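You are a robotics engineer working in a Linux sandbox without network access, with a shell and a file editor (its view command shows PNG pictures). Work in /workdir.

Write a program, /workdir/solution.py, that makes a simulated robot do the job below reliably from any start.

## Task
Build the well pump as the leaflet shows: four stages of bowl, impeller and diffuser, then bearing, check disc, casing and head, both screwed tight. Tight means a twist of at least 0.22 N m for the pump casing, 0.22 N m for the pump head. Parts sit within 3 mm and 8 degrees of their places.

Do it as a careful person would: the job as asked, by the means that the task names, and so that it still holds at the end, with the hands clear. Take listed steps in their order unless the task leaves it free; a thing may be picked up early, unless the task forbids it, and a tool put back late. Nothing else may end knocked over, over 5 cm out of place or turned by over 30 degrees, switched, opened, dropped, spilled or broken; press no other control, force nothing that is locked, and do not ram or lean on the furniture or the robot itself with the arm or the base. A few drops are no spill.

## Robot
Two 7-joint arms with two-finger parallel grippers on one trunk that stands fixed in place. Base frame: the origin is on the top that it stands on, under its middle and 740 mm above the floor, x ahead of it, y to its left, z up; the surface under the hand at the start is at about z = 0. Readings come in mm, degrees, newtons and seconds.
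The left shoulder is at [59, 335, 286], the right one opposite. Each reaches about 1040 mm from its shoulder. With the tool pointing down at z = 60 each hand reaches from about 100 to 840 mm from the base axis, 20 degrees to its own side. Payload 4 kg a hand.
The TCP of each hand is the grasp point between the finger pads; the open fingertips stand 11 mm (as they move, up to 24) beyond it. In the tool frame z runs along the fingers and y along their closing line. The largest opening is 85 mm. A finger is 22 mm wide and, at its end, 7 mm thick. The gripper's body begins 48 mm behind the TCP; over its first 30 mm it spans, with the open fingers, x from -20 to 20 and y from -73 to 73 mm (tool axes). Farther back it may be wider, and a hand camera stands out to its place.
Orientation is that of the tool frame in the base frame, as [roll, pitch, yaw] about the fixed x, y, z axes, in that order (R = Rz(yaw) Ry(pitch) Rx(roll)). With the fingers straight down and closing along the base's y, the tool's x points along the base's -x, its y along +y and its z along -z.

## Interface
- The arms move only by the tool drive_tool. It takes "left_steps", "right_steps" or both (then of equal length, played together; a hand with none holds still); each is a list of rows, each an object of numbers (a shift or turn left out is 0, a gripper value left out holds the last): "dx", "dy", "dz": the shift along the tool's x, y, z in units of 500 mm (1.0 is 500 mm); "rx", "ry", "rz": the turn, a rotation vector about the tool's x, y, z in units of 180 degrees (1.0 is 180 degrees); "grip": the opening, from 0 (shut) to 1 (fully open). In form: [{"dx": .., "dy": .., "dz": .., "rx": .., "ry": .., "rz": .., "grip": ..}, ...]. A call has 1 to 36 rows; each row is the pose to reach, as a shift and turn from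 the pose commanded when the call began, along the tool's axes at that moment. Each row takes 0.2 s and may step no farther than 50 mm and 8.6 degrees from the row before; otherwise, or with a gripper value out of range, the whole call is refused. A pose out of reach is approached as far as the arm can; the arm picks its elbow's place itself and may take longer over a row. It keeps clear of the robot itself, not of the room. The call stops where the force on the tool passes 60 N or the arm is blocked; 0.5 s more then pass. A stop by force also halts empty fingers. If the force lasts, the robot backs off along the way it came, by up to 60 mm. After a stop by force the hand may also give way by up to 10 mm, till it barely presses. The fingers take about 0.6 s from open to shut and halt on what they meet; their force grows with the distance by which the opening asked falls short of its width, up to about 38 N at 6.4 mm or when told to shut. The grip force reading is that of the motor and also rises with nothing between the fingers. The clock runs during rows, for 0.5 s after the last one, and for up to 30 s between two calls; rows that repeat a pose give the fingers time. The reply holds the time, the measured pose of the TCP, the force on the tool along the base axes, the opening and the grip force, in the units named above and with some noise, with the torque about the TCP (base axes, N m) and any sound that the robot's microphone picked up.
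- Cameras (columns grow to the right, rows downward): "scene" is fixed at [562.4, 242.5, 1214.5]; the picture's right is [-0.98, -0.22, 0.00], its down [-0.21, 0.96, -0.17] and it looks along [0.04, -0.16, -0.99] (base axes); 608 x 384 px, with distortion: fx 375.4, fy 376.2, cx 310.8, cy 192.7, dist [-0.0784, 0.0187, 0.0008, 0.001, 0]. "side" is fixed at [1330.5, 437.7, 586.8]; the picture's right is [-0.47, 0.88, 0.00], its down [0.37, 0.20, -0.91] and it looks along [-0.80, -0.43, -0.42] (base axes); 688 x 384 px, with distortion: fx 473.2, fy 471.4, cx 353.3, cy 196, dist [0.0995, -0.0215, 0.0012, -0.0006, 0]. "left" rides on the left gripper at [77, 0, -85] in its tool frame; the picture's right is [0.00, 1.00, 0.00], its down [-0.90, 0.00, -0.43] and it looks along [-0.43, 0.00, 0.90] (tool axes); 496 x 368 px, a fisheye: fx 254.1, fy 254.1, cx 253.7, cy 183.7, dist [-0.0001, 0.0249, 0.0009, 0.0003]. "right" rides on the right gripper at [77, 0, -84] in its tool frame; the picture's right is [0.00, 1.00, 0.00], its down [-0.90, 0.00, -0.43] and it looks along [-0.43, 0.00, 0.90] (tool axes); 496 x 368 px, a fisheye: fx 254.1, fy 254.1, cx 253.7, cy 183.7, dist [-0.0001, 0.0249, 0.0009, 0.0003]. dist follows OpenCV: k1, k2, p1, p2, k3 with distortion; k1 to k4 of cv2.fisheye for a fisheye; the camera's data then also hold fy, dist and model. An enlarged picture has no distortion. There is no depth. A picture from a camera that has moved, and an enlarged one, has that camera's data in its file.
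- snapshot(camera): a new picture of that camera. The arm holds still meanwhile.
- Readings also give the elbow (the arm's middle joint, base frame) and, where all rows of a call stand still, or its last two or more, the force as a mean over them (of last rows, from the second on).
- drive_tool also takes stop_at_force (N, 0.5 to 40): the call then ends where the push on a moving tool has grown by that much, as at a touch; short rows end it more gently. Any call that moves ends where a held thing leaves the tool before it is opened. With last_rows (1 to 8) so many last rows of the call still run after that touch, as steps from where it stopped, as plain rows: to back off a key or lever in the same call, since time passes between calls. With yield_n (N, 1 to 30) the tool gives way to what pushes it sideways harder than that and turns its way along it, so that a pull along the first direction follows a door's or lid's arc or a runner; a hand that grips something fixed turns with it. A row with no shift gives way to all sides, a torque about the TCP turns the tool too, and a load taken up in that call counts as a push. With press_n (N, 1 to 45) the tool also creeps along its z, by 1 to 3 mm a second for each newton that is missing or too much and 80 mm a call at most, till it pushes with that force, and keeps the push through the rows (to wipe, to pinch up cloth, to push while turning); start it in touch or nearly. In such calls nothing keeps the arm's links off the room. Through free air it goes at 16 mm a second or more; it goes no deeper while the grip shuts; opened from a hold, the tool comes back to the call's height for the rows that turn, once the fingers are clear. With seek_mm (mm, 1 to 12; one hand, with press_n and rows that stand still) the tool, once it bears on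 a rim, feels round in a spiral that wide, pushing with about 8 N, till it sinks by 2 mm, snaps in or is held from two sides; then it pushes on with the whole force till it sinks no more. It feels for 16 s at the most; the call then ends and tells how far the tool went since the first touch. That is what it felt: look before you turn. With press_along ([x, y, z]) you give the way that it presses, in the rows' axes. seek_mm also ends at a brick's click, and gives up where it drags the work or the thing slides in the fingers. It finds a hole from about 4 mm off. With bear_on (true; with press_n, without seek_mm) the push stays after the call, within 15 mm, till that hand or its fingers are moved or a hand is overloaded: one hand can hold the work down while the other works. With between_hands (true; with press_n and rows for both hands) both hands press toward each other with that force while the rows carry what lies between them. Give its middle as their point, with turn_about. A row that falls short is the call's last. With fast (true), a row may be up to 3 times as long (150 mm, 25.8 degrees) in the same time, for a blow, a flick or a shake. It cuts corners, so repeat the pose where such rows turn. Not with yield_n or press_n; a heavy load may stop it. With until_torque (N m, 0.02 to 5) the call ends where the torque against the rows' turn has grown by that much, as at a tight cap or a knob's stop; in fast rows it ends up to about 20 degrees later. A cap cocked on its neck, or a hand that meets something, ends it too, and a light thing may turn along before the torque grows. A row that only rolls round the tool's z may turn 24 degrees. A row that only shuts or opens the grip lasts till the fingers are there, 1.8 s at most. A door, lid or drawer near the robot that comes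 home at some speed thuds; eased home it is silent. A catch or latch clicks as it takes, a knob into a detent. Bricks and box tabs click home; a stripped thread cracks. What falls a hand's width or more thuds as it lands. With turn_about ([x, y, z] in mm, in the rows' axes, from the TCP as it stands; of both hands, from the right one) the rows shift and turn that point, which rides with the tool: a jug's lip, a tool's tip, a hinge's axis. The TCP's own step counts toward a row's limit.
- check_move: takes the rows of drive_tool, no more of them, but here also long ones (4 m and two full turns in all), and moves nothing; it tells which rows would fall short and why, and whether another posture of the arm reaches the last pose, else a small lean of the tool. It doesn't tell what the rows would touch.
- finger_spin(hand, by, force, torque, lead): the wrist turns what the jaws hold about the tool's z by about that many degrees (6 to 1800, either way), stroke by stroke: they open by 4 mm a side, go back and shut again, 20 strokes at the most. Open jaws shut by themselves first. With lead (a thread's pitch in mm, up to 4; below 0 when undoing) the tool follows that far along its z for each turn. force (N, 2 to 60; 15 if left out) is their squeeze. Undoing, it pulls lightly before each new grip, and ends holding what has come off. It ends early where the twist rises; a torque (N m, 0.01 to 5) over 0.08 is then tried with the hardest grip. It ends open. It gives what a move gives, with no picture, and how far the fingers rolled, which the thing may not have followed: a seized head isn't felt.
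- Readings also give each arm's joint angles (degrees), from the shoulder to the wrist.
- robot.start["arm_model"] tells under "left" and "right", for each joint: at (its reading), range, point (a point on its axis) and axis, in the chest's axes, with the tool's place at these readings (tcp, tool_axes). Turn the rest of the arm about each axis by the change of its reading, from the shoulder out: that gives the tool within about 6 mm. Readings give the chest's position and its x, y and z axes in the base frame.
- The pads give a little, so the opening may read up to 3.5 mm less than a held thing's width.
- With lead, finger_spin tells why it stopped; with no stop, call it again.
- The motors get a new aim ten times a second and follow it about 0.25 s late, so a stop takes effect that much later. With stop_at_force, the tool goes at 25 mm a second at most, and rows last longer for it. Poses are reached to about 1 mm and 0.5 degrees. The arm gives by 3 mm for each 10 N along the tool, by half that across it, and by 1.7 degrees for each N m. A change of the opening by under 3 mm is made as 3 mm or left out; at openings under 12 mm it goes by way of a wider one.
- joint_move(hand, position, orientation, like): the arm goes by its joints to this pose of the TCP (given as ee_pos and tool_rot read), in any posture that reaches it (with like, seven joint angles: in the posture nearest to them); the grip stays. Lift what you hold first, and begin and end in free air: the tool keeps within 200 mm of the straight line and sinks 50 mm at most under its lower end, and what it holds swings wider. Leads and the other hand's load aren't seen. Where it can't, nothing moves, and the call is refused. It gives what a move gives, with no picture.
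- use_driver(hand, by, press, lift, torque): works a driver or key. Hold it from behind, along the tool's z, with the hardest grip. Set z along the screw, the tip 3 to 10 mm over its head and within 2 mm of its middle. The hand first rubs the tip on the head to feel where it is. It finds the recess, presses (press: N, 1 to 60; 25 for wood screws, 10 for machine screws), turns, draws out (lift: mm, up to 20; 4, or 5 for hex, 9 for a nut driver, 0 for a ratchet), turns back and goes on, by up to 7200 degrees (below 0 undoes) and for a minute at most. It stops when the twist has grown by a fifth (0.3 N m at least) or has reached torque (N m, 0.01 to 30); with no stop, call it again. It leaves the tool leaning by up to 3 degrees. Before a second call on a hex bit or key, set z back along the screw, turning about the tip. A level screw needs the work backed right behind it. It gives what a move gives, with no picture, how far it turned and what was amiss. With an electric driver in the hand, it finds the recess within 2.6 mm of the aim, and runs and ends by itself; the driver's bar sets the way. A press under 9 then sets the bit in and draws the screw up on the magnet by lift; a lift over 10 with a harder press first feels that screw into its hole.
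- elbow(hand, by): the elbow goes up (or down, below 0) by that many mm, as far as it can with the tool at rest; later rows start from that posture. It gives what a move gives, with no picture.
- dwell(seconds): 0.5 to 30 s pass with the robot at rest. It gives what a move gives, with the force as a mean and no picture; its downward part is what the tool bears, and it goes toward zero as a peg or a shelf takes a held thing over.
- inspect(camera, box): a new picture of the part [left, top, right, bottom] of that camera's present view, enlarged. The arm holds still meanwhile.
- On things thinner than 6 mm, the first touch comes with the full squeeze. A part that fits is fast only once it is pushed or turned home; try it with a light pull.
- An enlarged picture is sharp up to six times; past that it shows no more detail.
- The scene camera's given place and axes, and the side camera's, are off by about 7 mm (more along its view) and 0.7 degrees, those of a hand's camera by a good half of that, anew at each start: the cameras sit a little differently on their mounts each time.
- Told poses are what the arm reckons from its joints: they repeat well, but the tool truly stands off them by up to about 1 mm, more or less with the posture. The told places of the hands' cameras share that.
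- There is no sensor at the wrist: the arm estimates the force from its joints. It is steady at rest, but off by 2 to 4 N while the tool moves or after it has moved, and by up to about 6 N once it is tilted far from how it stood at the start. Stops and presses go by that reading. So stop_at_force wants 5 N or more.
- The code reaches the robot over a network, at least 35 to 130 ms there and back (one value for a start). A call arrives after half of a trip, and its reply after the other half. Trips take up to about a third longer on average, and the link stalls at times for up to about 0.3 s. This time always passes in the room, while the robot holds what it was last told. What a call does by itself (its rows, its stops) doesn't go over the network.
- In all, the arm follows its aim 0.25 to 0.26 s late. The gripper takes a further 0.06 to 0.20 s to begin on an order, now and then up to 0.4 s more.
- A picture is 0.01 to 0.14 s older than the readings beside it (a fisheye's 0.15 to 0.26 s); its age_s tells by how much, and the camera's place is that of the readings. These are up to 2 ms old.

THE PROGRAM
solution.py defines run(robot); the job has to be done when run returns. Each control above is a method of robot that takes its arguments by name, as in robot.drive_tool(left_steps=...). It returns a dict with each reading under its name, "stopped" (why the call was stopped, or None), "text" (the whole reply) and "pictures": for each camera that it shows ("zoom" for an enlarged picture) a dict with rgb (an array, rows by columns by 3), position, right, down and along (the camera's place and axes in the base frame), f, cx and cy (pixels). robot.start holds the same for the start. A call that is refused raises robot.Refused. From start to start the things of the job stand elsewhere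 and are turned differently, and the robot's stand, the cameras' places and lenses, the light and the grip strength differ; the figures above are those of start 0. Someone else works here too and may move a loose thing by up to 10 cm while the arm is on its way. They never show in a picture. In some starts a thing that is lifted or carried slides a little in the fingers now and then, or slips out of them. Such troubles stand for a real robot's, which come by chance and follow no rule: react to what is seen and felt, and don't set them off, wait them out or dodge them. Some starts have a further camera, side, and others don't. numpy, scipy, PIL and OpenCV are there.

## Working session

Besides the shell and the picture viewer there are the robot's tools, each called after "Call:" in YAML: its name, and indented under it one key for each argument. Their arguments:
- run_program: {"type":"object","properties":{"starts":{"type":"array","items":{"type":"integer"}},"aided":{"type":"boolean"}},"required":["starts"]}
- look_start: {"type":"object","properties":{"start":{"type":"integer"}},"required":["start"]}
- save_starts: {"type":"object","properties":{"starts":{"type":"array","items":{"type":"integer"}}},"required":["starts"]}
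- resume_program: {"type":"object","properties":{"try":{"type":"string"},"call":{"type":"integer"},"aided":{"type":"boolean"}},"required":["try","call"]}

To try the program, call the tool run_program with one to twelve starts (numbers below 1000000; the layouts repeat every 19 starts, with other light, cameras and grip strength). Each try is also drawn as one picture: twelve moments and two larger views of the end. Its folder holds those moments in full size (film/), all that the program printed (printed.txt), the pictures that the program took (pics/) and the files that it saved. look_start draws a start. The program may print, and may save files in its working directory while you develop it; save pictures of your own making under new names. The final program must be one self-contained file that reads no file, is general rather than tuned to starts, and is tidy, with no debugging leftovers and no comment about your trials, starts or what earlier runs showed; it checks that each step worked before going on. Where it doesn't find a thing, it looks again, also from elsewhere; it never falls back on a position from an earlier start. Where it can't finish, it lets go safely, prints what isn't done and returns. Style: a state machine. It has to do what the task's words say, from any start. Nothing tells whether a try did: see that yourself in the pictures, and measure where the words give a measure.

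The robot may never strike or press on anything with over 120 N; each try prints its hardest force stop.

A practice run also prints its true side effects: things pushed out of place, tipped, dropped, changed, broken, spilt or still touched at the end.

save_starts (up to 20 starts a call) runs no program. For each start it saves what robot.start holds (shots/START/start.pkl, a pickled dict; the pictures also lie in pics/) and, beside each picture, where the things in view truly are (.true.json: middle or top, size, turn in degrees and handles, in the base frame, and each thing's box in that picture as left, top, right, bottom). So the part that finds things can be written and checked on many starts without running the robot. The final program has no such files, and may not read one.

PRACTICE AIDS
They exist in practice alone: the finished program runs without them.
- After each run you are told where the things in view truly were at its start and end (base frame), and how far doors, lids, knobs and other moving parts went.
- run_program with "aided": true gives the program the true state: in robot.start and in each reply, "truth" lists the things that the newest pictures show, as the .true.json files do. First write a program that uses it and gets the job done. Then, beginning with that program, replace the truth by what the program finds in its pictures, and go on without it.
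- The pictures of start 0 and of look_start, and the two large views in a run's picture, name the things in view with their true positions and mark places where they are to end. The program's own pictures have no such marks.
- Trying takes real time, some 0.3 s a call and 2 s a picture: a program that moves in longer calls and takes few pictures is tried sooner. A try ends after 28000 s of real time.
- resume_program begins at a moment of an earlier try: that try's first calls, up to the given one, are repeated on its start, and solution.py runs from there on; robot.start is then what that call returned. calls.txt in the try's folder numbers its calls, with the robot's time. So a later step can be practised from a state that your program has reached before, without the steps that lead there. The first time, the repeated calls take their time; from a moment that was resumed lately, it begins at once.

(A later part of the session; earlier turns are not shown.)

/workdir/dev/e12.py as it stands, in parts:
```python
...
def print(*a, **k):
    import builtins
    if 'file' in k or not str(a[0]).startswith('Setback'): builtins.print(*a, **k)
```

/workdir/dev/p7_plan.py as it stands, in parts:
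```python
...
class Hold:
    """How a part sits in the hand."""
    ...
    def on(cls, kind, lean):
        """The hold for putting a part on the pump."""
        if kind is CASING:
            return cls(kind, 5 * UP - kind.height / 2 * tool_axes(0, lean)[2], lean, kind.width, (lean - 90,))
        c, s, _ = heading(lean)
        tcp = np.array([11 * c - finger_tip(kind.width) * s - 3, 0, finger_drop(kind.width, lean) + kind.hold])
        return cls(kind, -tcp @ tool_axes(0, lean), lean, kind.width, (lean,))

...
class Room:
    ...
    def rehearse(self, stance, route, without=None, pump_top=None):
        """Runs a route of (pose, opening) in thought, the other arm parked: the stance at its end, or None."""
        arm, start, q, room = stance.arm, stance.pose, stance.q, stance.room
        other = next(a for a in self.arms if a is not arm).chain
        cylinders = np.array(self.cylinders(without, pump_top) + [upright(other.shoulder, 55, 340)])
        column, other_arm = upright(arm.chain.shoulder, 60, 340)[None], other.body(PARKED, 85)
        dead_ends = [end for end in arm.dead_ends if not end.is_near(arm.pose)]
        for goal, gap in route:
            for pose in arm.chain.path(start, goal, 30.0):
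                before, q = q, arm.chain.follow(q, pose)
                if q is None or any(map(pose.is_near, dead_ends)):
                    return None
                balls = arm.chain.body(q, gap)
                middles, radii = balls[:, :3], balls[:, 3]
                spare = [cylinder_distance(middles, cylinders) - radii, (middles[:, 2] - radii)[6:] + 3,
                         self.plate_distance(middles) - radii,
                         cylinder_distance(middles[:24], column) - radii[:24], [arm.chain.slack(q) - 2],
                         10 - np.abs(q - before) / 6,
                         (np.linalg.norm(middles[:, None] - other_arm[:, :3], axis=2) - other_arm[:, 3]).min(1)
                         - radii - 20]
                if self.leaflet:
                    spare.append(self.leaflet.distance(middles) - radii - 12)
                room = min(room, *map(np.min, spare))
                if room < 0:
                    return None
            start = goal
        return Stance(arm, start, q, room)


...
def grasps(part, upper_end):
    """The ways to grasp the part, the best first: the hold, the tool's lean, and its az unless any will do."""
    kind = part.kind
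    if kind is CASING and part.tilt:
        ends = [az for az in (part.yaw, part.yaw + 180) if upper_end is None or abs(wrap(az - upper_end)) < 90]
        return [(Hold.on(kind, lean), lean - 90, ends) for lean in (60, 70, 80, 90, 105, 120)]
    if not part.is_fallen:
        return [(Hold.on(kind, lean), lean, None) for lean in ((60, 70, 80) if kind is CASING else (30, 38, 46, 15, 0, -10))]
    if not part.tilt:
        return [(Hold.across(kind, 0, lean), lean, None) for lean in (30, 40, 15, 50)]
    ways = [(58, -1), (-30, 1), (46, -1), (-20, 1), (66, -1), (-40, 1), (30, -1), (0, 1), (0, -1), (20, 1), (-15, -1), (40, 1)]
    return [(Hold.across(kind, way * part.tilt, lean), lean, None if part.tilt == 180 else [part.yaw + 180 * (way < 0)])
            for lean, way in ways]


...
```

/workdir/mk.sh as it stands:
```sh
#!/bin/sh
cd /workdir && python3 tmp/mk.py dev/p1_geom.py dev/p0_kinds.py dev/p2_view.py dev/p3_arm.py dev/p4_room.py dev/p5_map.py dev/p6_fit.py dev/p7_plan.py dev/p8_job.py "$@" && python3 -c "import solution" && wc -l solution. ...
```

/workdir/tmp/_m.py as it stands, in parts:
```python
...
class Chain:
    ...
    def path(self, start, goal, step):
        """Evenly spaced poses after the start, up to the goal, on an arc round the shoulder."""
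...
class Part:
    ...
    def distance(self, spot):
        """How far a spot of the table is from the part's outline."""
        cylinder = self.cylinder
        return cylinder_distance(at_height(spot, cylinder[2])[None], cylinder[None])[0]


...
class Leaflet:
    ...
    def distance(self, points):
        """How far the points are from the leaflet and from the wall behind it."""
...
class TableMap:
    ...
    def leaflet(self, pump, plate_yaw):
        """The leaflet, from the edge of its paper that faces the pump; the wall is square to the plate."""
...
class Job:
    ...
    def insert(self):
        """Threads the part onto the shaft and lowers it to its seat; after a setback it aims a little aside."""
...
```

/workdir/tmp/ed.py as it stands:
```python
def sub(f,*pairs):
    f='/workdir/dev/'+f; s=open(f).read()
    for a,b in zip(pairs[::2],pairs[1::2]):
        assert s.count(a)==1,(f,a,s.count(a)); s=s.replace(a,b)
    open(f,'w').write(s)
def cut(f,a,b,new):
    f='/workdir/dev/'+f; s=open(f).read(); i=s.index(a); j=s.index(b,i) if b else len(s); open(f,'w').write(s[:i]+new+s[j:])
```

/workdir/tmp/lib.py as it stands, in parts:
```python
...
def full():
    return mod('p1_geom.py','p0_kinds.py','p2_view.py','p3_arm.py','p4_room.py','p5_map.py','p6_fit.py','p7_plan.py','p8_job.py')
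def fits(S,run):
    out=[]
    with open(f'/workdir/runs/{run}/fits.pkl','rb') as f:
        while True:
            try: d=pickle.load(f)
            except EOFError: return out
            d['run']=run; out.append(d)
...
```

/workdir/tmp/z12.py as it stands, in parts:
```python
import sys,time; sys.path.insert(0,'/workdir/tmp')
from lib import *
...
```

```bash
cd /workdir && python3 - <<'E'
import sys; sys.path.insert(0,'/workdir/tmp')
from ed import *
sub('p7_plan.py','''        return [(Hold.on(kind, lean), lean - 90, ends) for lean in (60, 70, 80, 90, 105, 120)]
''','''        holds = [Hold.on(kind, lean) for lean in (60, 70, 80, 90, 105, 120)]
        holds += [replace(holds[3], offset=holds[3].offset + aside * X, docks=False) for aside in (40, -40)]
        return [(hold, hold.lean - 90, ends) for hold in holds]
''','''self.leaflet.distance(middles) - radii - 12)''','''self.leaflet.distance(middles) - radii - 12 * (np.arange(len(balls)) >= 8))''')
E
grep -h -B3 "!!.*left the tool" runs/03[145]*/log.txt | grep -E "grasp|carry|put_down|!!" | sed 's/Trouble(.stopped in //; s/: the held thing.*one.)//' | cut -c1-120
```

```text
[704 890s] grasp 14 casing r [296.6  37.7 215.3] az -42 lean 20 gap 85.3
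[709 901s] carry 14 casing r [326.8  -2.3 299.1] az -36 lean -30 gap 55.1
[710 903s]    !! row 5 (right hand) [335.   40.1 298.9] 0.0 [ 14.2  39.3 -72.9  79.   35.7  87.7 -96.3]
[532 682s] grasp 11 diffuser l [ 781.7 -184.8  120.7] az -35 lean 46 gap 85.2
[539 696s]    !! row 6 (left hand) [ 780.1 -181.1  245.3] 0.0 [32.7 56.7 -7.4 44.4  9.2 32.8 -4.4]
[328 458s] carry 9 bowl l [205.8 369.1 253.2] az 181 lean 30 gap 49.9
[328 458s] put_down 9 bowl l [205.8 369.1 253.2] az 181 lean 30 gap 49.9
[329 463s]    !! row 19 (left hand) [452.4 147.8 252.8] 0.0 [ -90.6  -29.5 -111.9  104.7   -0.6   49.4  -63.7]
[500 740s] grasp 14 casing r [ 496.2 -291.3  119.8] az -1 lean -10 gap 85.1
[504 746s]    !! row 4 (right hand) [ 496.1 -291.   201.4] 0.0 [ -3.   30.9 -11.3  86.6   4.4  73.   -9.8]
[382 532s] grasp 11 diffuser l [191.4 378.7 120.3] az 186 lean 30 gap 85.1
[389 543s] carry 11 diffuser l [191.9 376.9 255.8] az 186 lean 30 gap 49.3
[390 550s]    !! row 34 (left hand) [356.8  90.6 256.2] 0.0 [ 27.    1.2   7.3 124.3 -37.1  41.6  78.2]
[96 158s] grasp 1 impeller r [ 520.3 -243.   120.2] az 11 lean 30 gap 85.2
[103 168s] carry 1 impeller r [ 524.  -242.   264.5] az 11 lean 30 gap 15.5
[104 170s]    !! row 3 (right hand) [ 497.8 -163.1  263.2] 0.0 [ -0.4   8.2 -19.  115.4  -6.8  27.6  17.8]
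[518 754s] grasp 10 impeller r [ 515.7 -234.5  119.8] az -64 lean 58 gap 84.8
[524 762s]    !! row 1 (right hand) [ 516.2 -235.    45.5] 0.0 [  46.3   59.1    3.7   99.2   58.7   64.5 -155.8]
[908 1544s] grasp 12 bearing r [ 163.3 -277.5  119.6] az 165 lean 38 gap 85.1
[912 1552s]    !! row 5 (right hand) [ 161.7 -277.9  204.7] 9.2 [ -51.2   67.4 -106.8  128.2   24.8   85.2   86.6]
[234 327s] grasp 3 bowl l [615.  -49.8 119.9] az -49 lean 30 gap 85.3
[241 338s]    !! row 7 (left hand) [611.4 -49.  254.8] 0.0 [ 16.9  35.2 -22.9  77.9   7.5  40.3  12.5]
[342 454s] grasp 5 diffuser l [795.8  11.3 119.7] az -23 lean 30 gap 84.7
[349 465s] carry 5 diffuser l [792.2  14.5 256.6] az -23 lean 30 gap 49.3
[350 467s]    !! row 6 (left hand) [585.1  -5.5 257.8] 38.0 [34.3 26.3  3.  89.5 -3.  34.7  2.6]
```

```bash
cd /workdir && python3 - <<'E'
import sys; sys.path.insert(0,'/workdir/tmp')
from lib import *
S=full()
for run in ('035_start38','035_start52','035_start54'):
    seen={}
    for d in fits(S,run):
        for t in d['truth'] or []:
            seen.setdefault((t['name'],tuple(np.round(np.array(t['centre'])/6)*6),t['tilt']),[]).append(d['call'])
    last=max(max(v) for v in seen.values()); print(run,last)
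    for k,v in seen.items():
        if max(v)>last-300 and k[1][2]<60: print('  ',k[0],[int(x) for x in k[1]],k[2],v[0],v[-1],len(v))
E
grep -E "parts|DROP|!!" runs/035_start38/log.txt | cut -c1-300 | head -12; grep -E "parts|DROP|!!" runs/035_start54/log.txt | tail -12 | cut -c1-250
```

```text
035_start38 372
   pump impeller [336, 186, 12] 0 25 326 62
   pump diffuser [714, -24, 6] 0 25 372 67
   pump bowl [630, 186, 6] 0 25 176 35
   pump impeller [114, -36, 12] 0 25 198 39
   pump diffuser [456, -204, 6] 0 25 253 44
   pump bowl [348, -30, 6] 0 25 277 48
   pump impeller [438, -96, 12] 0 25 99 26
   pump diffuser [360, -156, 6] 0 25 155 31
   pump bowl [828, -60, 6] 0 25 372 67
   pump diffuser [714, -132, 6] 0 25 372 67
   top bearing [210, -48, 12] 0 25 372 67
   check disc [402, 114, 12] 0 25 372 67
   pump casing [546, -114, 30] 90 25 372 67
   pump head [120, -198, 18] 0 25 372 67
   pump impeller [1014, 54, 12] 0 71 372 53
035_start52 1109
   pump diffuser [174, 180, 6] 0 23 827 192
   top bearing [372, -312, 12] 0 23 1109 318
   pump casing [582, -306, 30] 90 23 901 215
   pump head [498, -192, 18] 0 554 1109 210
   check disc [276, 126, 12] 0 749 1109 145
   pump diffuser [354, 462, -732] 0 841 1109 126
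   pump casing [576, -312, 30] 90 911 1109 103
035_start54 1496
   top bearing [360, 234, 12] 0 25 1496 384
   check disc [408, -294, 12] 0 25 1496 384
   pump casing [282, -96, 30] 90 25 1496 384
   pump head [84, 192, 18] 0 25 1496 384
   pump impeller [-90, -420, 12] 127 65 1496 370
   pump diffuser [570, 228, 6] 180 187 1496 343
[32 63s]    parts [('impe', 115, -32), ('bowl', 825, -64), ('head', 124, -199), ('casi', 557, -89), ('diff', 453, -206), ('diff', 358, -154), ('diff', 709, -134), ('diff', 703, -32), ('impe', 436, -88), ('impe', 553, 101), ('impe', 334, 190), ('chec', 399, 119), ('bear', 208, -49), ('bowl', 522, 182
[65 115s] DROP impeller [ -3.7   4.3 263.3]
[78 122s]    parts [('head', 118, -196), ('bowl', 825, -64), ('casi', 564, -91), ('diff', 453, -206), ('diff', 356, -158), ('diff', 709, -134), ('diff', 703, -34), ('bowl', 99, -186), ('impe', 116, -25), ('impe', 437, -87), ('impe', 334, 189), ('chec', 399, 118), ('bear', 208, -49), ('bowl', 350, -3
[285 390s] DROP bowl [ -2.3   2.7 253. ]
[298 398s]    parts [('bowl', 825, -64), ('head', 124, -199), ('casi', 524, -160), ('diff', 709, -134), ('diff', 703, -34), ('impe', 334, 189), ('chec', 399, 118), ('bear', 208, -49)]
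[380 509s] DROP diffuser [108.8 -19.1 254.4]
[393 518s]    parts [('head', 118, -196), ('bowl', 825, -64), ('casi', 524, -160), ('diff', 709, -134), ('diff', 659, -26), ('bowl', 99, -186), ('chec', 399, 118), ('bear', 207, -49)]
[462 612s]    parts [('diff', 657, -23), ('impe', 1006, 49), ('chec', 401, 103), ('bear', 208, -49), ('head', 124, -197), ('casi', 564, -91)]
[533 712s]    !! Trouble('no such part is to be seen') [ 824.4 -262.1  305.4] 85.2 [ -4.   47.4 -25.7  46.   24.3  60.  -10.7]
[546 721s]    parts [('diff', 657, -23), ('impe', 1010, 45), ('chec', 401, 102), ('bear', 208, -48), ('head', 125, -197), ('casi', 567, -89)]
[569 748s]    parts [('diff', 657, -23), ('impe', 1010, 45), ('head', 118, -196), ('chec', 401, 102), ('bear', 208, -48), ('casi', 524, -160)]
[631 844s]    !! Trouble('no such part is to be seen') [294.1 328.7 358.2] 85.2 [ -0.3 -30.1   0.  122.1  -0.2  62.9   0.2]
[1110 1653s]    parts [('diff', 565, 224), ('casi', 509, 28), ('casi', 202, 385), ('bear', 360, 232), ('chec', 402, -295), ('head', 84, 193), ('casi', 274, -72)]
[1133 1679s]    parts [('diff', 565, 224), ('casi', 509, 28), ('casi', 202, 385), ('bear', 362, 234), ('head', 90, 189), ('chec', 402, -295), ('casi', 299, -63)]
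[1191 1760s]    !! Trouble('no such part is to be seen') [ 295.  -328.7  359.1] 85.3 [  0.  -30.1  -0.1 122.1   0.1  62.8   0. ]
[1202 1764s]    parts [('diff', 565, 224), ('casi', 509, 28), ('casi', 202, 385), ('bear', 360, 232), ('head', 83, 194), ('chec', 402, -295), ('casi', 279, -75)]
[1224 1789s]    parts [('diff', 565, 224), ('casi', 509, 28), ('casi', 202, 385), ('bear', 360, 232), ('head', 83, 194), ('chec', 402, -296), ('casi', 272, -77)]
[1297 1898s]    !! Trouble('no such part is to be seen') [807.3 286.1 307.4] 85.3 [ 3.4 41.6  0.5 53.1 -0.7 55.   0.4]
[1310 1906s]    parts [('diff', 565, 224), ('casi', 509, 28), ('casi', 202, 385), ('bear', 360, 232), ('chec', 403, -295), ('head', 83, 194), ('casi', 276, -69)]
[1335 1934s]    parts [('diff', 565, 224), ('casi', 509, 28), ('casi', 202, 385), ('bear', 360, 232), ('head', 90, 189), ('chec', 403, -295), ('casi', 289, -67)]
[1395 2019s]    !! Trouble('no such part is to be seen') [721.1 364.6 308. ] 85.3 [-1.6 28.8  2.5 75.6 -1.7 45.6  1.1]
[1408 2027s]    parts [('diff', 565, 224), ('casi', 509, 28), ('casi', 202, 385), ('bear', 360, 232), ('chec', 403, -295), ('head', 83, 195), ('casi', 275, -72)]
[1430 2053s]    parts [('diff', 565, 224), ('casi', 509, 28), ('casi', 202, 385), ('bear', 360, 232), ('head', 90, 189), ('chec', 403, -295), ('casi', 280, -75)]
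[1496 2156s]    !! Trouble('no such part is to be seen') [618.6 417.9 306.8] 85.3 [-7.1 16.3  2.4 94.9 -0.9 39.   0.8]
```

```bash
cd /workdir && ./mk.sh dev/dbg.py
```

```text
1825 solution.py
```

Call:
run_program:
  starts: [95,111,112,109,110,113,107,108,96,98,100,102]

```text
start 95: the program ran to its end; ended at 1049 s after 658 calls; force stops 0; side effects: none; picture: runs/037_start95/film.png
truly, at the start (base frame, mm): pump bowl middle [521.0, 182.0, 7.0], turned -170.0 degrees; pump impeller middle [334.0, 186.0, 12.0], turned -36.0 degrees; pump diffuser middle [714.0, -23.0, 7.0], turned -82.0 degrees; pump bowl middle [632.0, 184.0, 7.0], turned -127.0 degrees; pump impeller middle [113.0, -33.0, 12.0], turned 24.0 degrees; pump diffuser middle [453.0, -207.0, 7.0], turned -106.0 degrees; pump bowl middle [351.0, -31.0, 7.0], turned -29.0 degrees; pump impeller middle [438.0, -97.0, 12.0], turned -120.0 degrees; pump diffuser middle [358.0, -155.0, 7.0], turned -94.0 degrees; pump bowl middle [828.0, -63.0, 7.0], turned -130.0 degrees; pump impeller middle [559.0, 95.0, 12.0], turned 5.0 degrees; pump diffuser middle [712.0, -133.0, 7.0], turned 78.0 degrees; top bearing middle [208.0, -49.0, 9.0], turned -133.0 degrees; check disc middle [401.0, 112.0, 13.0], turned 121.0 degrees; pump casing middle [544.0, -113.0, 28.0], turned -10.0 degrees; pump head middle [117.0, -197.0, 20.0], turned -75.0 degrees
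truly, at the end (base frame, mm): pump bowl middle [485.0, 5.0, 70.0], turned 171.0 degrees; pump impeller middle [485.0, 5.0, 153.0], turned -180.0 degrees; pump diffuser middle [485.0, 5.0, 131.0], turned -93.0 degrees; pump bowl middle [485.0, 5.0, 120.0], turned -150.0 degrees; pump impeller middle [485.0, 5.0, 128.0], turned -179.0 degrees; pump diffuser middle [485.0, 5.0, 106.0], turned -91.0 degrees; pump bowl middle [485.0, 5.0, 95.0], turned -15.0 degrees; pump impeller middle [485.0, 5.0, 103.0], turned -120.0 degrees; pump diffuser middle [485.0, 5.0, 81.0], turned -72.0 degrees; pump bowl middle [485.0, 5.0, 144.0], turned -139.0 degrees; pump impeller middle [485.0, 5.0, 78.0], turned 0.0 degrees; pump diffuser middle [485.0, 5.0, 156.0], turned 76.0 degrees; top bearing middle [485.0, 5.0, 171.0], turned -56.0 degrees; check disc middle [484.0, 5.0, 187.0], turned 140.0 degrees; pump casing middle [485.0, 5.0, 123.0], turned 160.0 degrees; pump head middle [485.0, 5.0, 203.0], turned 44.0 degrees
Setback in the step to put on the impeller (grasp): the fingers shut to 0 mm
The pump is built and screwed tight.

start 111: the program ran to its end; ended at 994 s after 570 calls; force stops 0; side effects: none; picture: runs/037_start111/film.png
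truly, at the start (base frame, mm): pump bowl middle [460.0, 141.0, 7.0], turned 165.0 degrees; pump impeller middle [470.0, -189.0, 12.0], turned 34.0 degrees; pump diffuser middle [716.0, 39.0, 7.0], turned 155.0 degrees; pump bowl middle [945.0, -33.0, 7.0], turned 103.0 degrees; pump impeller middle [259.0, 140.0, 12.0], turned 118.0 degrees; pump diffuser middle [811.0, 159.0, 7.0], turned 90.0 degrees; pump bowl middle [860.0, -160.0, 7.0], turned 30.0 degrees; pump impeller middle [595.0, 48.0, 12.0], turned 141.0 degrees; pump diffuser middle [720.0, -141.0, 7.0], turned 144.0 degrees; pump bowl middle [615.0, -51.0, 7.0], turned -61.0 degrees; pump impeller middle [510.0, -107.0, 12.0], turned 166.0 degrees; pump diffuser middle [611.0, 179.0, 7.0], turned -131.0 degrees; top bearing middle [360.0, 236.0, 9.0], turned 83.0 degrees; check disc middle [405.0, -296.0, 13.0], turned 99.0 degrees; pump casing middle [281.0, -96.0, 28.0], turned 7.0 degrees; pump head middle [84.0, 192.0, 20.0], turned 13.0 degrees
truly, at the end (base frame, mm): pump bowl middle [484.0, 5.0, 70.0], turned 123.0 degrees; pump impeller middle [485.0, 5.0, 128.0], turned 60.0 degrees; pump diffuser middle [485.0, 5.0, 106.0], turned 141.0 degrees; pump bowl middle [485.0, 5.0, 144.0], turned -136.0 degrees; pump impeller middle [485.0, 5.0, 153.0], turned 180.0 degrees; pump diffuser middle [485.0, 5.0, 131.0], turned 63.0 degrees; pump bowl middle [485.0, 5.0, 120.0], turned 56.0 degrees; pump impeller middle [485.0, 5.0, 103.0], turned 120.0 degrees; pump diffuser middle [485.0, 5.0, 156.0], turned 142.0 degrees; pump bowl middle [485.0, 5.0, 95.0], turned -49.0 degrees; pump impeller middle [485.0, 5.0, 78.0], turned 120.0 degrees; pump diffuser middle [485.0, 5.0, 81.0], turned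 -154.0 degrees; top bearing middle [485.0, 5.0, 171.0], turned 138.0 degrees; check disc middle [485.0, 5.0, 187.0], turned 153.0 degrees; pump casing middle [485.0, 5.0, 123.0], turned -156.0 degrees; pump head middle [485.0, 5.0, 203.0], turned -167.0 degrees
Setback in the step to put on the bowl (carry): stopped in row 10 (right hand): the held thing left the tool; the commanded pose is now the measured one
The pump is built and screwed tight.

start 112: the program ran to its end; ended at 983 s after 581 calls; force stops 0; side effects: none; picture: runs/037_start112/film.png
truly, at the start (base frame, mm): pump bowl middle [602.0, 66.0, 7.0], turned -23.0 degrees; pump impeller middle [131.0, -68.0, 12.0], turned 30.0 degrees; pump diffuser middle [657.0, -9.0, 7.0], turned -91.0 degrees; pump bowl middle [415.0, -130.0, 7.0], turned -162.0 degrees; pump impeller middle [56.0, 87.0, 12.0], turned -179.0 degrees; pump diffuser middle [796.0, 13.0, 7.0], turned 52.0 degrees; pump bowl middle [684.0, 204.0, 7.0], turned 52.0 degrees; pump impeller middle [289.0, -79.0, 12.0], turned 178.0 degrees; pump diffuser middle [637.0, -113.0, 7.0], turned -1.0 degrees; pump bowl middle [890.0, -107.0, 7.0], turned -49.0 degrees; pump impeller middle [329.0, -250.0, 12.0], turned 60.0 degrees; pump diffuser middle [790.0, -187.0, 7.0], turned 168.0 degrees; top bearing middle [458.0, 121.0, 9.0], turned 168.0 degrees; check disc middle [381.0, 136.0, 13.0], turned -154.0 degrees; pump casing middle [182.0, -191.0, 28.0], turned 85.0 degrees; pump head middle [192.0, 145.0, 20.0], turned -117.0 degrees
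truly, at the end (base frame, mm): pump bowl middle [485.0, 5.0, 95.0], turned -36.0 degrees; pump impeller middle [485.0, 5.0, 103.0], turned 120.0 degrees; pump diffuser middle [485.0, 5.0, 81.0], turned -104.0 degrees; pump bowl middle [485.0, 5.0, 70.0], turned -149.0 degrees; pump impeller middle [485.0, 5.0, 153.0], turned 180.0 degrees; pump diffuser middle [486.0, 5.0, 156.0], turned 39.0 degrees; pump bowl middle [485.0, 5.0, 120.0], turned 11.0 degrees; pump impeller middle [485.0, 5.0, 78.0], turned 180.0 degrees; pump diffuser middle [485.0, 5.0, 106.0], turned -3.0 degrees; pump bowl middle [485.0, 5.0, 144.0], turned -27.0 degrees; pump impeller middle [485.0, 5.0, 128.0], turned 121.0 degrees; pump diffuser middle [485.0, 5.0, 131.0], turned 171.0 degrees; top bearing middle [486.0, 5.0, 171.0], turned 173.0 degrees; check disc middle [485.0, 6.0, 187.0], turned 135.0 degrees; pump casing middle [485.0, 5.0, 123.0], turned -157.0 degrees; pump head middle [485.0, 5.0, 203.0], turned 7.0 degrees
Setback in the step to put on the bowl (carry): stopped in row 5 (left hand): the held thing left the tool; the commanded pose is now the measured one
Setback in the step to put on the impeller (carry): stopped in row 13 (right hand): the held thing left the tool; the commanded pose is now the measured one
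The pump is built and screwed tight.

start 109: the program ran to its end; ended at 613 s after 438 calls; force stops 0; side effects: none; picture: runs/037_start109/film.png
truly, at the start (base frame, mm): pump bowl middle [458.0, -75.0, 7.0], turned -30.0 degrees; pump impeller middle [272.0, -149.0, 12.0], turned -95.0 degrees; pump diffuser middle [174.0, 180.0, 7.0], turned 150.0 degrees; pump bowl middle [471.0, 212.0, 7.0], turned 65.0 degrees; pump impeller middle [183.0, -110.0, 12.0], turned -55.0 degrees; pump diffuser middle [495.0, 323.0, 7.0], turned -18.0 degrees; pump bowl middle [644.0, -82.0, 7.0], turned 65.0 degrees; pump impeller middle [346.0, -210.0, 12.0], turned -131.0 degrees; pump diffuser middle [494.0, 32.0, 7.0], turned 155.0 degrees; pump bowl middle [336.0, 292.0, 7.0], turned 180.0 degrees; pump impeller middle [522.0, -197.0, 12.0], turned 158.0 degrees; pump diffuser middle [385.0, 95.0, 7.0], turned 67.0 degrees; top bearing middle [371.0, -309.0, 9.0], turned -145.0 degrees; check disc middle [232.0, 39.0, 13.0], turned 101.0 degrees; pump casing middle [581.0, -306.0, 28.0], turned -31.0 degrees; pump head middle [194.0, -383.0, 20.0], turned 26.0 degrees
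truly, at the end (base frame, mm): pump bowl middle [345.0, -65.0, 70.0], turned -40.0 degrees; pump impeller middle [345.0, -65.0, 128.0], turned -90.0 degrees; pump diffuser middle [345.0, -65.0, 156.0], turned 120.0 degrees; pump bowl middle [345.0, -65.0, 95.0], turned 71.0 degrees; pump impeller middle [345.0, -65.0, 78.0], turned -30.0 degrees; pump diffuser middle [345.0, -65.0, 106.0], turned -101.0 degrees; pump bowl middle [345.0, -65.0, 120.0], turned 1.0 degrees; pump impeller middle [345.0, -65.0, 103.0], turned -91.0 degrees; pump diffuser middle [345.0, -65.0, 81.0], turned 135.0 degrees; pump bowl middle [345.0, -65.0, 144.0], turned -137.0 degrees; pump impeller middle [345.0, -65.0, 153.0], turned 150.0 degrees; pump diffuser middle [345.0, -65.0, 131.0], turned 74.0 degrees; top bearing middle [371.0, -309.0, 9.0], turned -145.0 degrees; check disc middle [232.0, 39.0, 13.0], turned 101.0 degrees; pump casing middle [581.0, -306.0, 28.0], turned -31.0 degrees; pump head middle [194.0, -383.0, 20.0], turned 26.0 degrees
Setback in the step to put on the bearing (put_down): there is no free spot for it
Setback in the step to put on the bearing (put_down): there is no free spot for it
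Setback in the step to put on the bearing (put_down): there is no free spot for it
Setback in the step to put on the bearing (put_down): there is no free spot for it
Setback in the step to put on the bearing (put_down): there is no free spot for it
Setback in the step to put on the bearing (put_down): there is no free spot for it
Setback in the step to put on the bearing (put_down): there is no free spot for it
Setback in the step to put on the bearing (put_down): there is no free spot for it
Not done: put on the bearing; put on the check disc; put on the casing; screw down the casing; put on the head; screw down the head.

start 110: the program ran to its end; ended at 1075 s after 597 calls; force stops 0; side effects: none; picture: runs/037_start110/film.png
truly, at the start (base frame, mm): pump bowl middle [333.0, 286.0, 7.0], turned -30.0 degrees; pump impeller middle [373.0, -117.0, 12.0], turned 0.0 degrees; pump diffuser middle [327.0, 431.0, 7.0], turned 74.0 degrees; pump bowl middle [224.0, 223.0, 7.0], turned -154.0 degrees; pump impeller middle [164.0, 136.0, 12.0], turned -102.0 degrees; pump diffuser middle [353.0, 549.0, 7.0], turned 103.0 degrees; pump bowl middle [475.0, 85.0, 7.0], turned -173.0 degrees; pump impeller middle [454.0, -34.0, 12.0], turned 70.0 degrees; pump diffuser middle [150.0, 437.0, 7.0], turned 44.0 degrees; pump bowl middle [431.0, 210.0, 7.0], turned -102.0 degrees; pump impeller middle [630.0, 81.0, 12.0], turned 104.0 degrees; pump diffuser middle [472.0, 398.0, 7.0], turned -114.0 degrees; top bearing middle [175.0, -137.0, 9.0], turned 151.0 degrees; check disc middle [210.0, 16.0, 13.0], turned 156.0 degrees; pump casing middle [317.0, -11.0, 28.0], turned 140.0 degrees; pump head middle [449.0, -126.0, 20.0], turned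 28.0 degrees
truly, at the end (base frame, mm): pump bowl middle [346.0, 135.0, 144.0], turned -25.0 degrees; pump diffuser middle [346.0, 135.0, 131.0], turned 50.0 degrees; pump bowl middle [345.0, 135.0, 120.0], turned -117.0 degrees; pump impeller middle [345.0, 135.0, 128.0], turned -150.0 degrees; pump diffuser middle [345.0, 135.0, 106.0], turned 40.0 degrees; pump bowl middle [345.0, 135.0, 70.0], turned 139.0 degrees; pump impeller middle [345.0, 135.0, 103.0], turned 30.0 degrees; pump diffuser middle [345.0, 135.0, 156.0], turned 32.0 degrees; pump bowl middle [345.0, 136.0, 95.0], turned -82.0 degrees; pump impeller middle [345.0, 135.0, 153.0], turned 90.0 degrees; pump diffuser middle [346.0, 135.0, 81.0], turned -156.0 degrees; top bearing middle [346.0, 135.0, 171.0], turned 168.0 degrees; check disc middle [346.0, 135.0, 187.0], turned -99.0 degrees; pump casing middle [345.0, 135.0, 123.0], turned -50.0 degrees; pump head middle [345.0, 135.0, 203.0], turned 90.0 degrees
Setback in the step to put on the diffuser (grasp): the fingers shut to 0 mm
The pump is built and screwed tight.

start 113: the program ran to its end; ended at 1044 s after 600 calls; force stops 0; side effects: none; picture: runs/037_start113/film.png
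truly, at the start (base frame, mm): pump bowl middle [146.0, 71.0, 7.0], turned 78.0 degrees; pump impeller middle [461.0, -189.0, 12.0], turned -71.0 degrees; pump diffuser middle [211.0, -42.0, 7.0], turned 136.0 degrees; pump bowl middle [532.0, 90.0, 7.0], turned 66.0 degrees; pump impeller middle [196.0, -476.0, 12.0], turned 62.0 degrees; pump diffuser middle [424.0, 119.0, 7.0], turned -163.0 degrees; pump bowl middle [126.0, 215.0, 7.0], turned 117.0 degrees; pump impeller middle [326.0, -235.0, 12.0], turned 7.0 degrees; pump diffuser middle [506.0, -2.0, 7.0], turned 7.0 degrees; pump bowl middle [375.0, 391.0, 7.0], turned 152.0 degrees; pump impeller middle [167.0, -154.0, 12.0], turned -9.0 degrees; pump diffuser middle [501.0, 243.0, 7.0], turned -108.0 degrees; top bearing middle [467.0, -324.0, 9.0], turned -82.0 degrees; check disc middle [518.0, -256.0, 13.0], turned -170.0 degrees; pump casing middle [223.0, -349.0, 28.0], turned 120.0 degrees; pump head middle [442.0, -460.0, 20.0], turned -72.0 degrees
truly, at the end (base frame, mm): pump bowl middle [345.0, -65.0, 120.0], turned -175.0 degrees; pump diffuser middle [345.0, -65.0, 156.0], turned -150.0 degrees; pump bowl middle [345.0, -65.0, 70.0], turned 39.0 degrees; pump impeller middle [345.0, -65.0, 153.0], turned 89.0 degrees; pump diffuser middle [345.0, -65.0, 131.0], turned -155.0 degrees; pump bowl middle [345.0, -65.0, 144.0], turned 42.0 degrees; pump impeller middle [345.0, -65.0, 128.0], turned 30.0 degrees; pump diffuser middle [345.0, -65.0, 81.0], turned -11.0 degrees; pump bowl middle [345.0, -65.0, 95.0], turned 162.0 degrees; pump diffuser middle [345.0, -65.0, 106.0], turned -166.0 degrees; top bearing middle [345.0, -65.0, 171.0], turned -78.0 degrees; check disc middle [346.0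, -65.0, 187.0], turned -172.0 degrees; pump casing middle [345.0, -65.0, 123.0], turned 151.0 degrees; pump head middle [345.0, -65.0, 203.0], turned 34.0 degrees
Setback in the step to put on the impeller (grasp): the fingers shut to 0 mm
Setback in the step to put on the casing (approach): stopped in row 13 (right hand): the arm was blocked (arm near the robot's body); the commanded pose is now the measured one
The pump is built and screwed tight.

start 107: the program ran to its end; ended at 966 s after 575 calls; force stops 0; side effects: none; picture: runs/037_start107/film.png
truly, at the start (base frame, mm): pump bowl middle [265.0, 386.0, 7.0], turned 154.0 degrees; pump impeller middle [293.0, -142.0, 12.0], turned 177.0 degrees; pump diffuser middle [512.0, 274.0, 7.0], turned 30.0 degrees; pump bowl middle [462.0, 382.0, 7.0], turned 157.0 degrees; pump impeller middle [284.0, -52.0, 12.0], turned -28.0 degrees; pump diffuser middle [226.0, 241.0, 7.0], turned -19.0 degrees; pump bowl middle [469.0, 163.0, 7.0], turned -152.0 degrees; pump impeller middle [333.0, -313.0, 12.0], turned 141.0 degrees; pump diffuser middle [540.0, 18.0, 7.0], turned 49.0 degrees; pump bowl middle [318.0, 200.0, 7.0], turned 33.0 degrees; pump impeller middle [236.0, 58.0, 12.0], turned -116.0 degrees; pump diffuser middle [416.0, 279.0, 7.0], turned -112.0 degrees; top bearing middle [155.0, -275.0, 9.0], turned -158.0 degrees; check disc middle [507.0, -72.0, 13.0], turned 89.0 degrees; pump casing middle [452.0, 37.0, 28.0], turned 77.0 degrees; pump head middle [434.0, -166.0, 20.0], turned 56.0 degrees
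truly, at the end (base frame, mm): pump bowl middle [345.0, 35.0, 144.0], turned 177.0 degrees; pump impeller middle [345.0, 35.0, 78.0], turned 150.0 degrees; pump diffuser middle [345.0, 35.0, 81.0], turned 30.0 degrees; pump bowl middle [345.0, 35.0, 120.0], turned 133.0 degrees; pump impeller middle [345.0, 35.0, 103.0], turned -89.0 degrees; pump diffuser middle [345.0, 35.0, 156.0], turned 15.0 degrees; pump bowl middle [345.0, 35.0, 70.0], turned 175.0 degrees; pump impeller middle [345.0, 35.0, 128.0], turned -90.0 degrees; pump diffuser middle [345.0, 35.0, 131.0], turned 1.0 degrees; pump bowl middle [345.0, 35.0, 95.0], turned 21.0 degrees; pump impeller middle [345.0, 35.0, 153.0], turned -90.0 degrees; pump diffuser middle [345.0, 35.0, 106.0], turned -119.0 degrees; top bearing middle [345.0, 35.0, 171.0], turned 99.0 degrees; check disc middle [344.0, 35.0, 187.0], turned 86.0 degrees; pump casing middle [345.0, 35.0, 123.0], turned -47.0 degrees; pump head middle [345.0, 35.0, 203.0], turned 132.0 degrees
Setback in the step to put on the bowl (grasp): the fingers shut to 0 mm
The pump is built and screwed tight.

start 108: the program ran to its end; ended at 684 s after 474 calls; force stops 0; side effects: none; picture: runs/037_start108/film.png
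truly, at the start (base frame, mm): pump bowl middle [244.0, 355.0, 7.0], turned 73.0 degrees; pump impeller middle [224.0, 51.0, 12.0], turned 4.0 degrees; pump diffuser middle [299.0, 91.0, 7.0], turned 81.0 degrees; pump bowl middle [390.0, 99.0, 7.0], turned -137.0 degrees; pump impeller middle [218.0, -113.0, 12.0], turned -28.0 degrees; pump diffuser middle [509.0, 39.0, 7.0], turned -15.0 degrees; pump bowl middle [265.0, 208.0, 7.0], turned -118.0 degrees; pump impeller middle [376.0, -403.0, 12.0], turned -134.0 degrees; pump diffuser middle [369.0, 251.0, 7.0], turned -46.0 degrees; pump bowl middle [491.0, -41.0, 7.0], turned -79.0 degrees; pump impeller middle [236.0, -336.0, 12.0], turned 102.0 degrees; pump diffuser middle [481.0, 155.0, 7.0], turned -13.0 degrees; top bearing middle [459.0, -435.0, 9.0], turned 22.0 degrees; check disc middle [291.0, -148.0, 13.0], turned -39.0 degrees; pump casing middle [599.0, -231.0, 28.0], turned -112.0 degrees; pump head middle [434.0, -155.0, 20.0], turned -120.0 degrees
truly, at the end (base frame, mm): pump bowl middle [345.0, -65.0, 145.0], turned -90.0 degrees; pump impeller middle [345.0, -65.0, 103.0], turned -31.0 degrees; pump diffuser middle [345.0, -65.0, 131.0], turned 21.0 degrees; pump bowl middle [345.0, -65.0, 70.0], turned -110.0 degrees; pump impeller middle [345.0, -65.0, 78.0], turned -30.0 degrees; pump diffuser middle [345.0, -66.0, 106.0], turned -17.0 degrees; pump bowl middle [345.0, -65.0, 120.0], turned 173.0 degrees; pump impeller middle [345.0, -65.0, 128.0], turned -90.0 degrees; pump diffuser middle [369.0, 251.0, 7.0], turned -46.0 degrees; pump bowl middle [345.0, -65.0, 95.0], turned -73.0 degrees; pump impeller middle [345.0, -65.0, 153.0], turned 90.0 degrees; pump diffuser middle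 [345.0, -65.0, 81.0], turned -45.0 degrees; top bearing middle [459.0, -435.0, 9.0], turned 22.0 degrees; check disc middle [291.0, -148.0, 13.0], turned -39.0 degrees; pump casing middle [599.0, -231.0, 28.0], turned -112.0 degrees; pump head middle [434.0, -155.0, 20.0], turned -120.0 degrees
Setback in the step to put on the bowl (grasp): the fingers shut to 0 mm
Setback in the step to put on the diffuser (put_down): there is no free spot for it
Setback in the step to put on the diffuser (put_down): there is no free spot for it
Setback in the step to put on the diffuser (put_down): there is no free spot for it
Setback in the step to put on the diffuser (put_down): there is no free spot for it
Setback in the step to put on the diffuser (put_down): there is no free spot for it
Setback in the step to put on the diffuser (put_down): there is no free spot for it
Setback in the step to put on the diffuser (put_down): there is no free spot for it
Setback in the step to put on the diffuser (put_down): there is no free spot for it
Not done: put on the diffuser; put on the bearing; put on the check disc; put on the casing; screw down the casing; put on the head; screw down the head.

start 96: the program ran to its end; ended at 1018 s after 600 calls; force stops 0; side effects: none; picture: runs/037_start96/film.png
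truly, at the start (base frame, mm): pump bowl middle [494.0, -169.0, 7.0], turned 105.0 degrees; pump impeller middle [218.0, -268.0, 12.0], turned -58.0 degrees; pump diffuser middle [426.0, 202.0, 7.0], turned 154.0 degrees; pump bowl middle [201.0, -56.0, 7.0], turned 81.0 degrees; pump impeller middle [349.0, -437.0, 12.0], turned 98.0 degrees; pump diffuser middle [469.0, 347.0, 7.0], turned -149.0 degrees; pump bowl middle [399.0, -151.0, 7.0], turned 66.0 degrees; pump impeller middle [258.0, -131.0, 12.0], turned -1.0 degrees; pump diffuser middle [350.0, 71.0, 7.0], turned 83.0 degrees; pump bowl middle [203.0, 369.0, 7.0], turned -89.0 degrees; pump impeller middle [234.0, -359.0, 12.0], turned 49.0 degrees; pump diffuser middle [297.0, 230.0, 7.0], turned 76.0 degrees; top bearing middle [228.0, -439.0, 9.0], turned -93.0 degrees; check disc middle [461.0, -43.0, 13.0], turned -116.0 degrees; pump casing middle [496.0, -292.0, 28.0], turned -1.0 degrees; pump head middle [418.0, -423.0, 20.0], turned -178.0 degrees
truly, at the end (base frame, mm): pump bowl middle [345.0, -65.0, 70.0], turned 100.0 degrees; pump impeller middle [345.0, -65.0, 153.0], turned 30.0 degrees; pump diffuser middle [344.0, -65.0, 106.0], turned 129.0 degrees; pump impeller middle [345.0, -65.0, 103.0], turned 89.0 degrees; pump diffuser middle [345.0, -65.0, 81.0], turned -160.0 degrees; pump bowl middle [345.0, -64.0, 120.0], turned 61.0 degrees; pump impeller middle [345.0, -65.0, 78.0], turned -29.0 degrees; pump diffuser middle [345.0, -64.0, 131.0], turned 110.0 degrees; pump bowl middle [344.0, -65.0, 144.0], turned 115.0 degrees; pump impeller middle [345.0, -65.0, 128.0], turned 30.0 degrees; top bearing middle [345.0, -65.0, 171.0], turned -101.0 degrees; check disc middle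 [344.0, -65.0, 187.0], turned -133.0 degrees; pump casing middle [345.0, -65.0, 123.0], turned -77.0 degrees; pump head middle [345.0, -65.0, 203.0], turned -62.0 degrees
Setback in the step to put on the impeller (grasp): stopped in row 4 (left hand): the held thing left the tool; the commanded pose is now the measured one
Setback in the step to put on the diffuser (grasp): the fingers shut to 0 mm
The pump is built and screwed tight.

start 98: the program ran to its end; ended at 953 s after 555 calls; force stops 0; side effects: none; picture: runs/037_start98/film.png
truly, at the start (base frame, mm): pump bowl middle [227.0, -49.0, 7.0], turned 127.0 degrees; pump impeller middle [530.0, 36.0, 12.0], turned -19.0 degrees; pump diffuser middle [525.0, 161.0, 7.0], turned 118.0 degrees; pump bowl middle [222.0, 47.0, 7.0], turned 174.0 degrees; pump impeller middle [356.0, 141.0, 12.0], turned 101.0 degrees; pump diffuser middle [389.0, 260.0, 7.0], turned -163.0 degrees; pump bowl middle [252.0, 141.0, 7.0], turned -157.0 degrees; pump impeller middle [420.0, -26.0, 12.0], turned 74.0 degrees; pump diffuser middle [441.0, 407.0, 7.0], turned 16.0 degrees; pump bowl middle [220.0, 431.0, 7.0], turned -99.0 degrees; pump impeller middle [396.0, -211.0, 12.0], turned 116.0 degrees; pump diffuser middle [510.0, 285.0, 7.0], turned 70.0 degrees; top bearing middle [288.0, -320.0, 9.0], turned -135.0 degrees; check disc middle [467.0, 64.0, 13.0], turned 139.0 degrees; pump casing middle [633.0, -207.0, 28.0], turned 158.0 degrees; pump head middle [294.0, -209.0, 20.0], turned -151.0 degrees
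truly, at the end (base frame, mm): pump bowl middle [345.0, 35.0, 70.0], turned 158.0 degrees; pump impeller middle [345.0, 35.0, 78.0], turned -91.0 degrees; pump diffuser middle [346.0, 35.0, 81.0], turned 118.0 degrees; pump bowl middle [345.0, 35.0, 120.0], turned 114.0 degrees; pump impeller middle [345.0, 35.0, 103.0], turned 149.0 degrees; pump diffuser middle [345.0, 35.0, 106.0], turned -173.0 degrees; pump bowl middle [345.0, 35.0, 95.0], turned -172.0 degrees; pump impeller middle [345.0, 35.0, 128.0], turned 89.0 degrees; pump diffuser middle [346.0, 35.0, 156.0], turned 38.0 degrees; pump bowl middle [345.0, 35.0, 144.0], turned -38.0 degrees; pump impeller middle [345.0, 35.0, 153.0], turned 149.0 degrees; pump diffuser middle [346.0, 35.0, 131.0], turned 67.0 degrees; top bearing middle [346.0, 35.0, 171.0], turned 149.0 degrees; check disc middle [345.0, 35.0, 187.0], turned 127.0 degrees; pump casing middle [345.0, 35.0, 123.0], turned -86.0 degrees; pump head middle [345.0, 35.0, 203.0], turned -75.0 degrees
Setback in the step to put on the bearing (insert): the right hand fell short
The pump is built and screwed tight.

start 100: the program ran to its end; ended at 1060 s after 582 calls; force stops 0; side effects: none; picture: runs/037_start100/film.png
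truly, at the start (base frame, mm): pump bowl middle [369.0, 58.0, 7.0], turned -134.0 degrees; pump impeller middle [576.0, -439.0, 12.0], turned 66.0 degrees; pump diffuser middle [112.0, -42.0, 7.0], turned 145.0 degrees; pump bowl middle [482.0, 230.0, 7.0], turned -66.0 degrees; pump impeller middle [379.0, -176.0, 12.0], turned 38.0 degrees; pump diffuser middle [237.0, -42.0, 7.0], turned 57.0 degrees; pump bowl middle [409.0, 402.0, 7.0], turned 103.0 degrees; pump impeller middle [302.0, -327.0, 12.0], turned -67.0 degrees; pump diffuser middle [233.0, 168.0, 7.0], turned -157.0 degrees; pump bowl middle [347.0, 289.0, 7.0], turned -156.0 degrees; pump impeller middle [251.0, -140.0, 12.0], turned 15.0 degrees; pump diffuser middle [484.0, 65.0, 7.0], turned 88.0 degrees; top bearing middle [642.0, -302.0, 9.0], turned -16.0 degrees; check disc middle [482.0, -86.0, 13.0], turned -34.0 degrees; pump casing middle [565.0, -193.0, 28.0], turned -159.0 degrees; pump head middle [176.0, -329.0, 20.0], turned -150.0 degrees
truly, at the end (base frame, mm): pump bowl middle [345.0, -65.0, 95.0], turned 154.0 degrees; pump impeller middle [345.0, -65.0, 103.0], turned -150.0 degrees; pump diffuser middle [345.0, -65.0, 131.0], turned 58.0 degrees; pump bowl middle [345.0, -65.0, 70.0], turned -77.0 degrees; pump impeller middle [345.0, -65.0, 128.0], turned 30.0 degrees; pump diffuser middle [345.0, -65.0, 156.0], turned 127.0 degrees; pump bowl middle [345.0, -65.0, 120.0], turned 90.0 degrees; pump impeller middle [345.0, -65.0, 153.0], turned 149.0 degrees; pump diffuser middle [345.0, -65.0, 106.0], turned -161.0 degrees; pump bowl middle [345.0, -65.0, 144.0], turned 103.0 degrees; pump impeller middle [345.0, -65.0, 78.0], turned 93.0 degrees; pump diffuser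 middle [345.0, -65.0, 81.0], turned 77.0 degrees; top bearing middle [345.0, -64.0, 171.0], turned -4.0 degrees; check disc middle [345.0, -64.0, 187.0], turned -18.0 degrees; pump casing middle [345.0, -65.0, 123.0], turned 38.0 degrees; pump head middle [345.0, -65.0, 203.0], turned 140.0 degrees
Setback in the step to put on the diffuser (grasp): the fingers shut to 0 mm
The pump is built and screwed tight.

start 102: the program ran to its end; ended at 946 s after 550 calls; force stops 0; side effects: none; picture: runs/037_start102/film.png
truly, at the start (base frame, mm): pump bowl middle [449.0, -79.0, 7.0], turned -78.0 degrees; pump impeller middle [225.0, -121.0, 12.0], turned 109.0 degrees; pump diffuser middle [474.0, 170.0, 7.0], turned 123.0 degrees; pump bowl middle [452.0, -2.0, 7.0], turned 75.0 degrees; pump impeller middle [193.0, -32.0, 12.0], turned -173.0 degrees; pump diffuser middle [354.0, 339.0, 7.0], turned 22.0 degrees; pump bowl middle [490.0, 272.0, 7.0], turned -18.0 degrees; pump impeller middle [560.0, -307.0, 12.0], turned 72.0 degrees; pump diffuser middle [201.0, 347.0, 7.0], turned 147.0 degrees; pump bowl middle [250.0, 188.0, 7.0], turned 39.0 degrees; pump impeller middle [214.0, -442.0, 12.0], turned 43.0 degrees; pump diffuser middle [92.0, 123.0, 7.0], turned -1.0 degrees; top bearing middle [315.0, -178.0, 9.0], turned -99.0 degrees; check disc middle [370.0, -113.0, 13.0], turned 10.0 degrees; pump casing middle [472.0, -165.0, 28.0], turned 10.0 degrees; pump head middle [455.0, -272.0, 20.0], turned -135.0 degrees
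truly, at the end (base frame, mm): pump bowl middle [295.0, -15.0, 120.0], turned -17.0 degrees; pump impeller middle [295.0, -15.0, 78.0], turned 90.0 degrees; pump diffuser middle [295.0, -15.0, 81.0], turned 144.0 degrees; pump bowl middle [295.0, -15.0, 70.0], turned 100.0 degrees; pump impeller middle [295.0, -15.0, 153.0], turned 151.0 degrees; pump diffuser middle [295.0, -15.0, 131.0], turned -11.0 degrees; pump bowl middle [295.0, -15.0, 95.0], turned -56.0 degrees; pump impeller middle [295.0, -15.0, 103.0], turned -150.0 degrees; pump diffuser middle [295.0, -15.0, 156.0], turned 178.0 degrees; pump bowl middle [295.0, -15.0, 144.0], turned 15.0 degrees; pump impeller middle [295.0, -15.0, 128.0], turned 90.0 degrees; top bearing middle [295.0, -15.0, 171.0], turned -90.0 degrees; check disc middle [296.0, -15.0, 187.0], turned 54.0 degrees; pump casing middle [295.0, -15.0, 123.0], turned -68.0 degrees; pump head middle [295.0, -15.0, 203.0], turned 0.0 degrees
Setback in the step to put on the bowl (grasp): the fingers shut to 0 mm
The pump is built and screwed tight.
```

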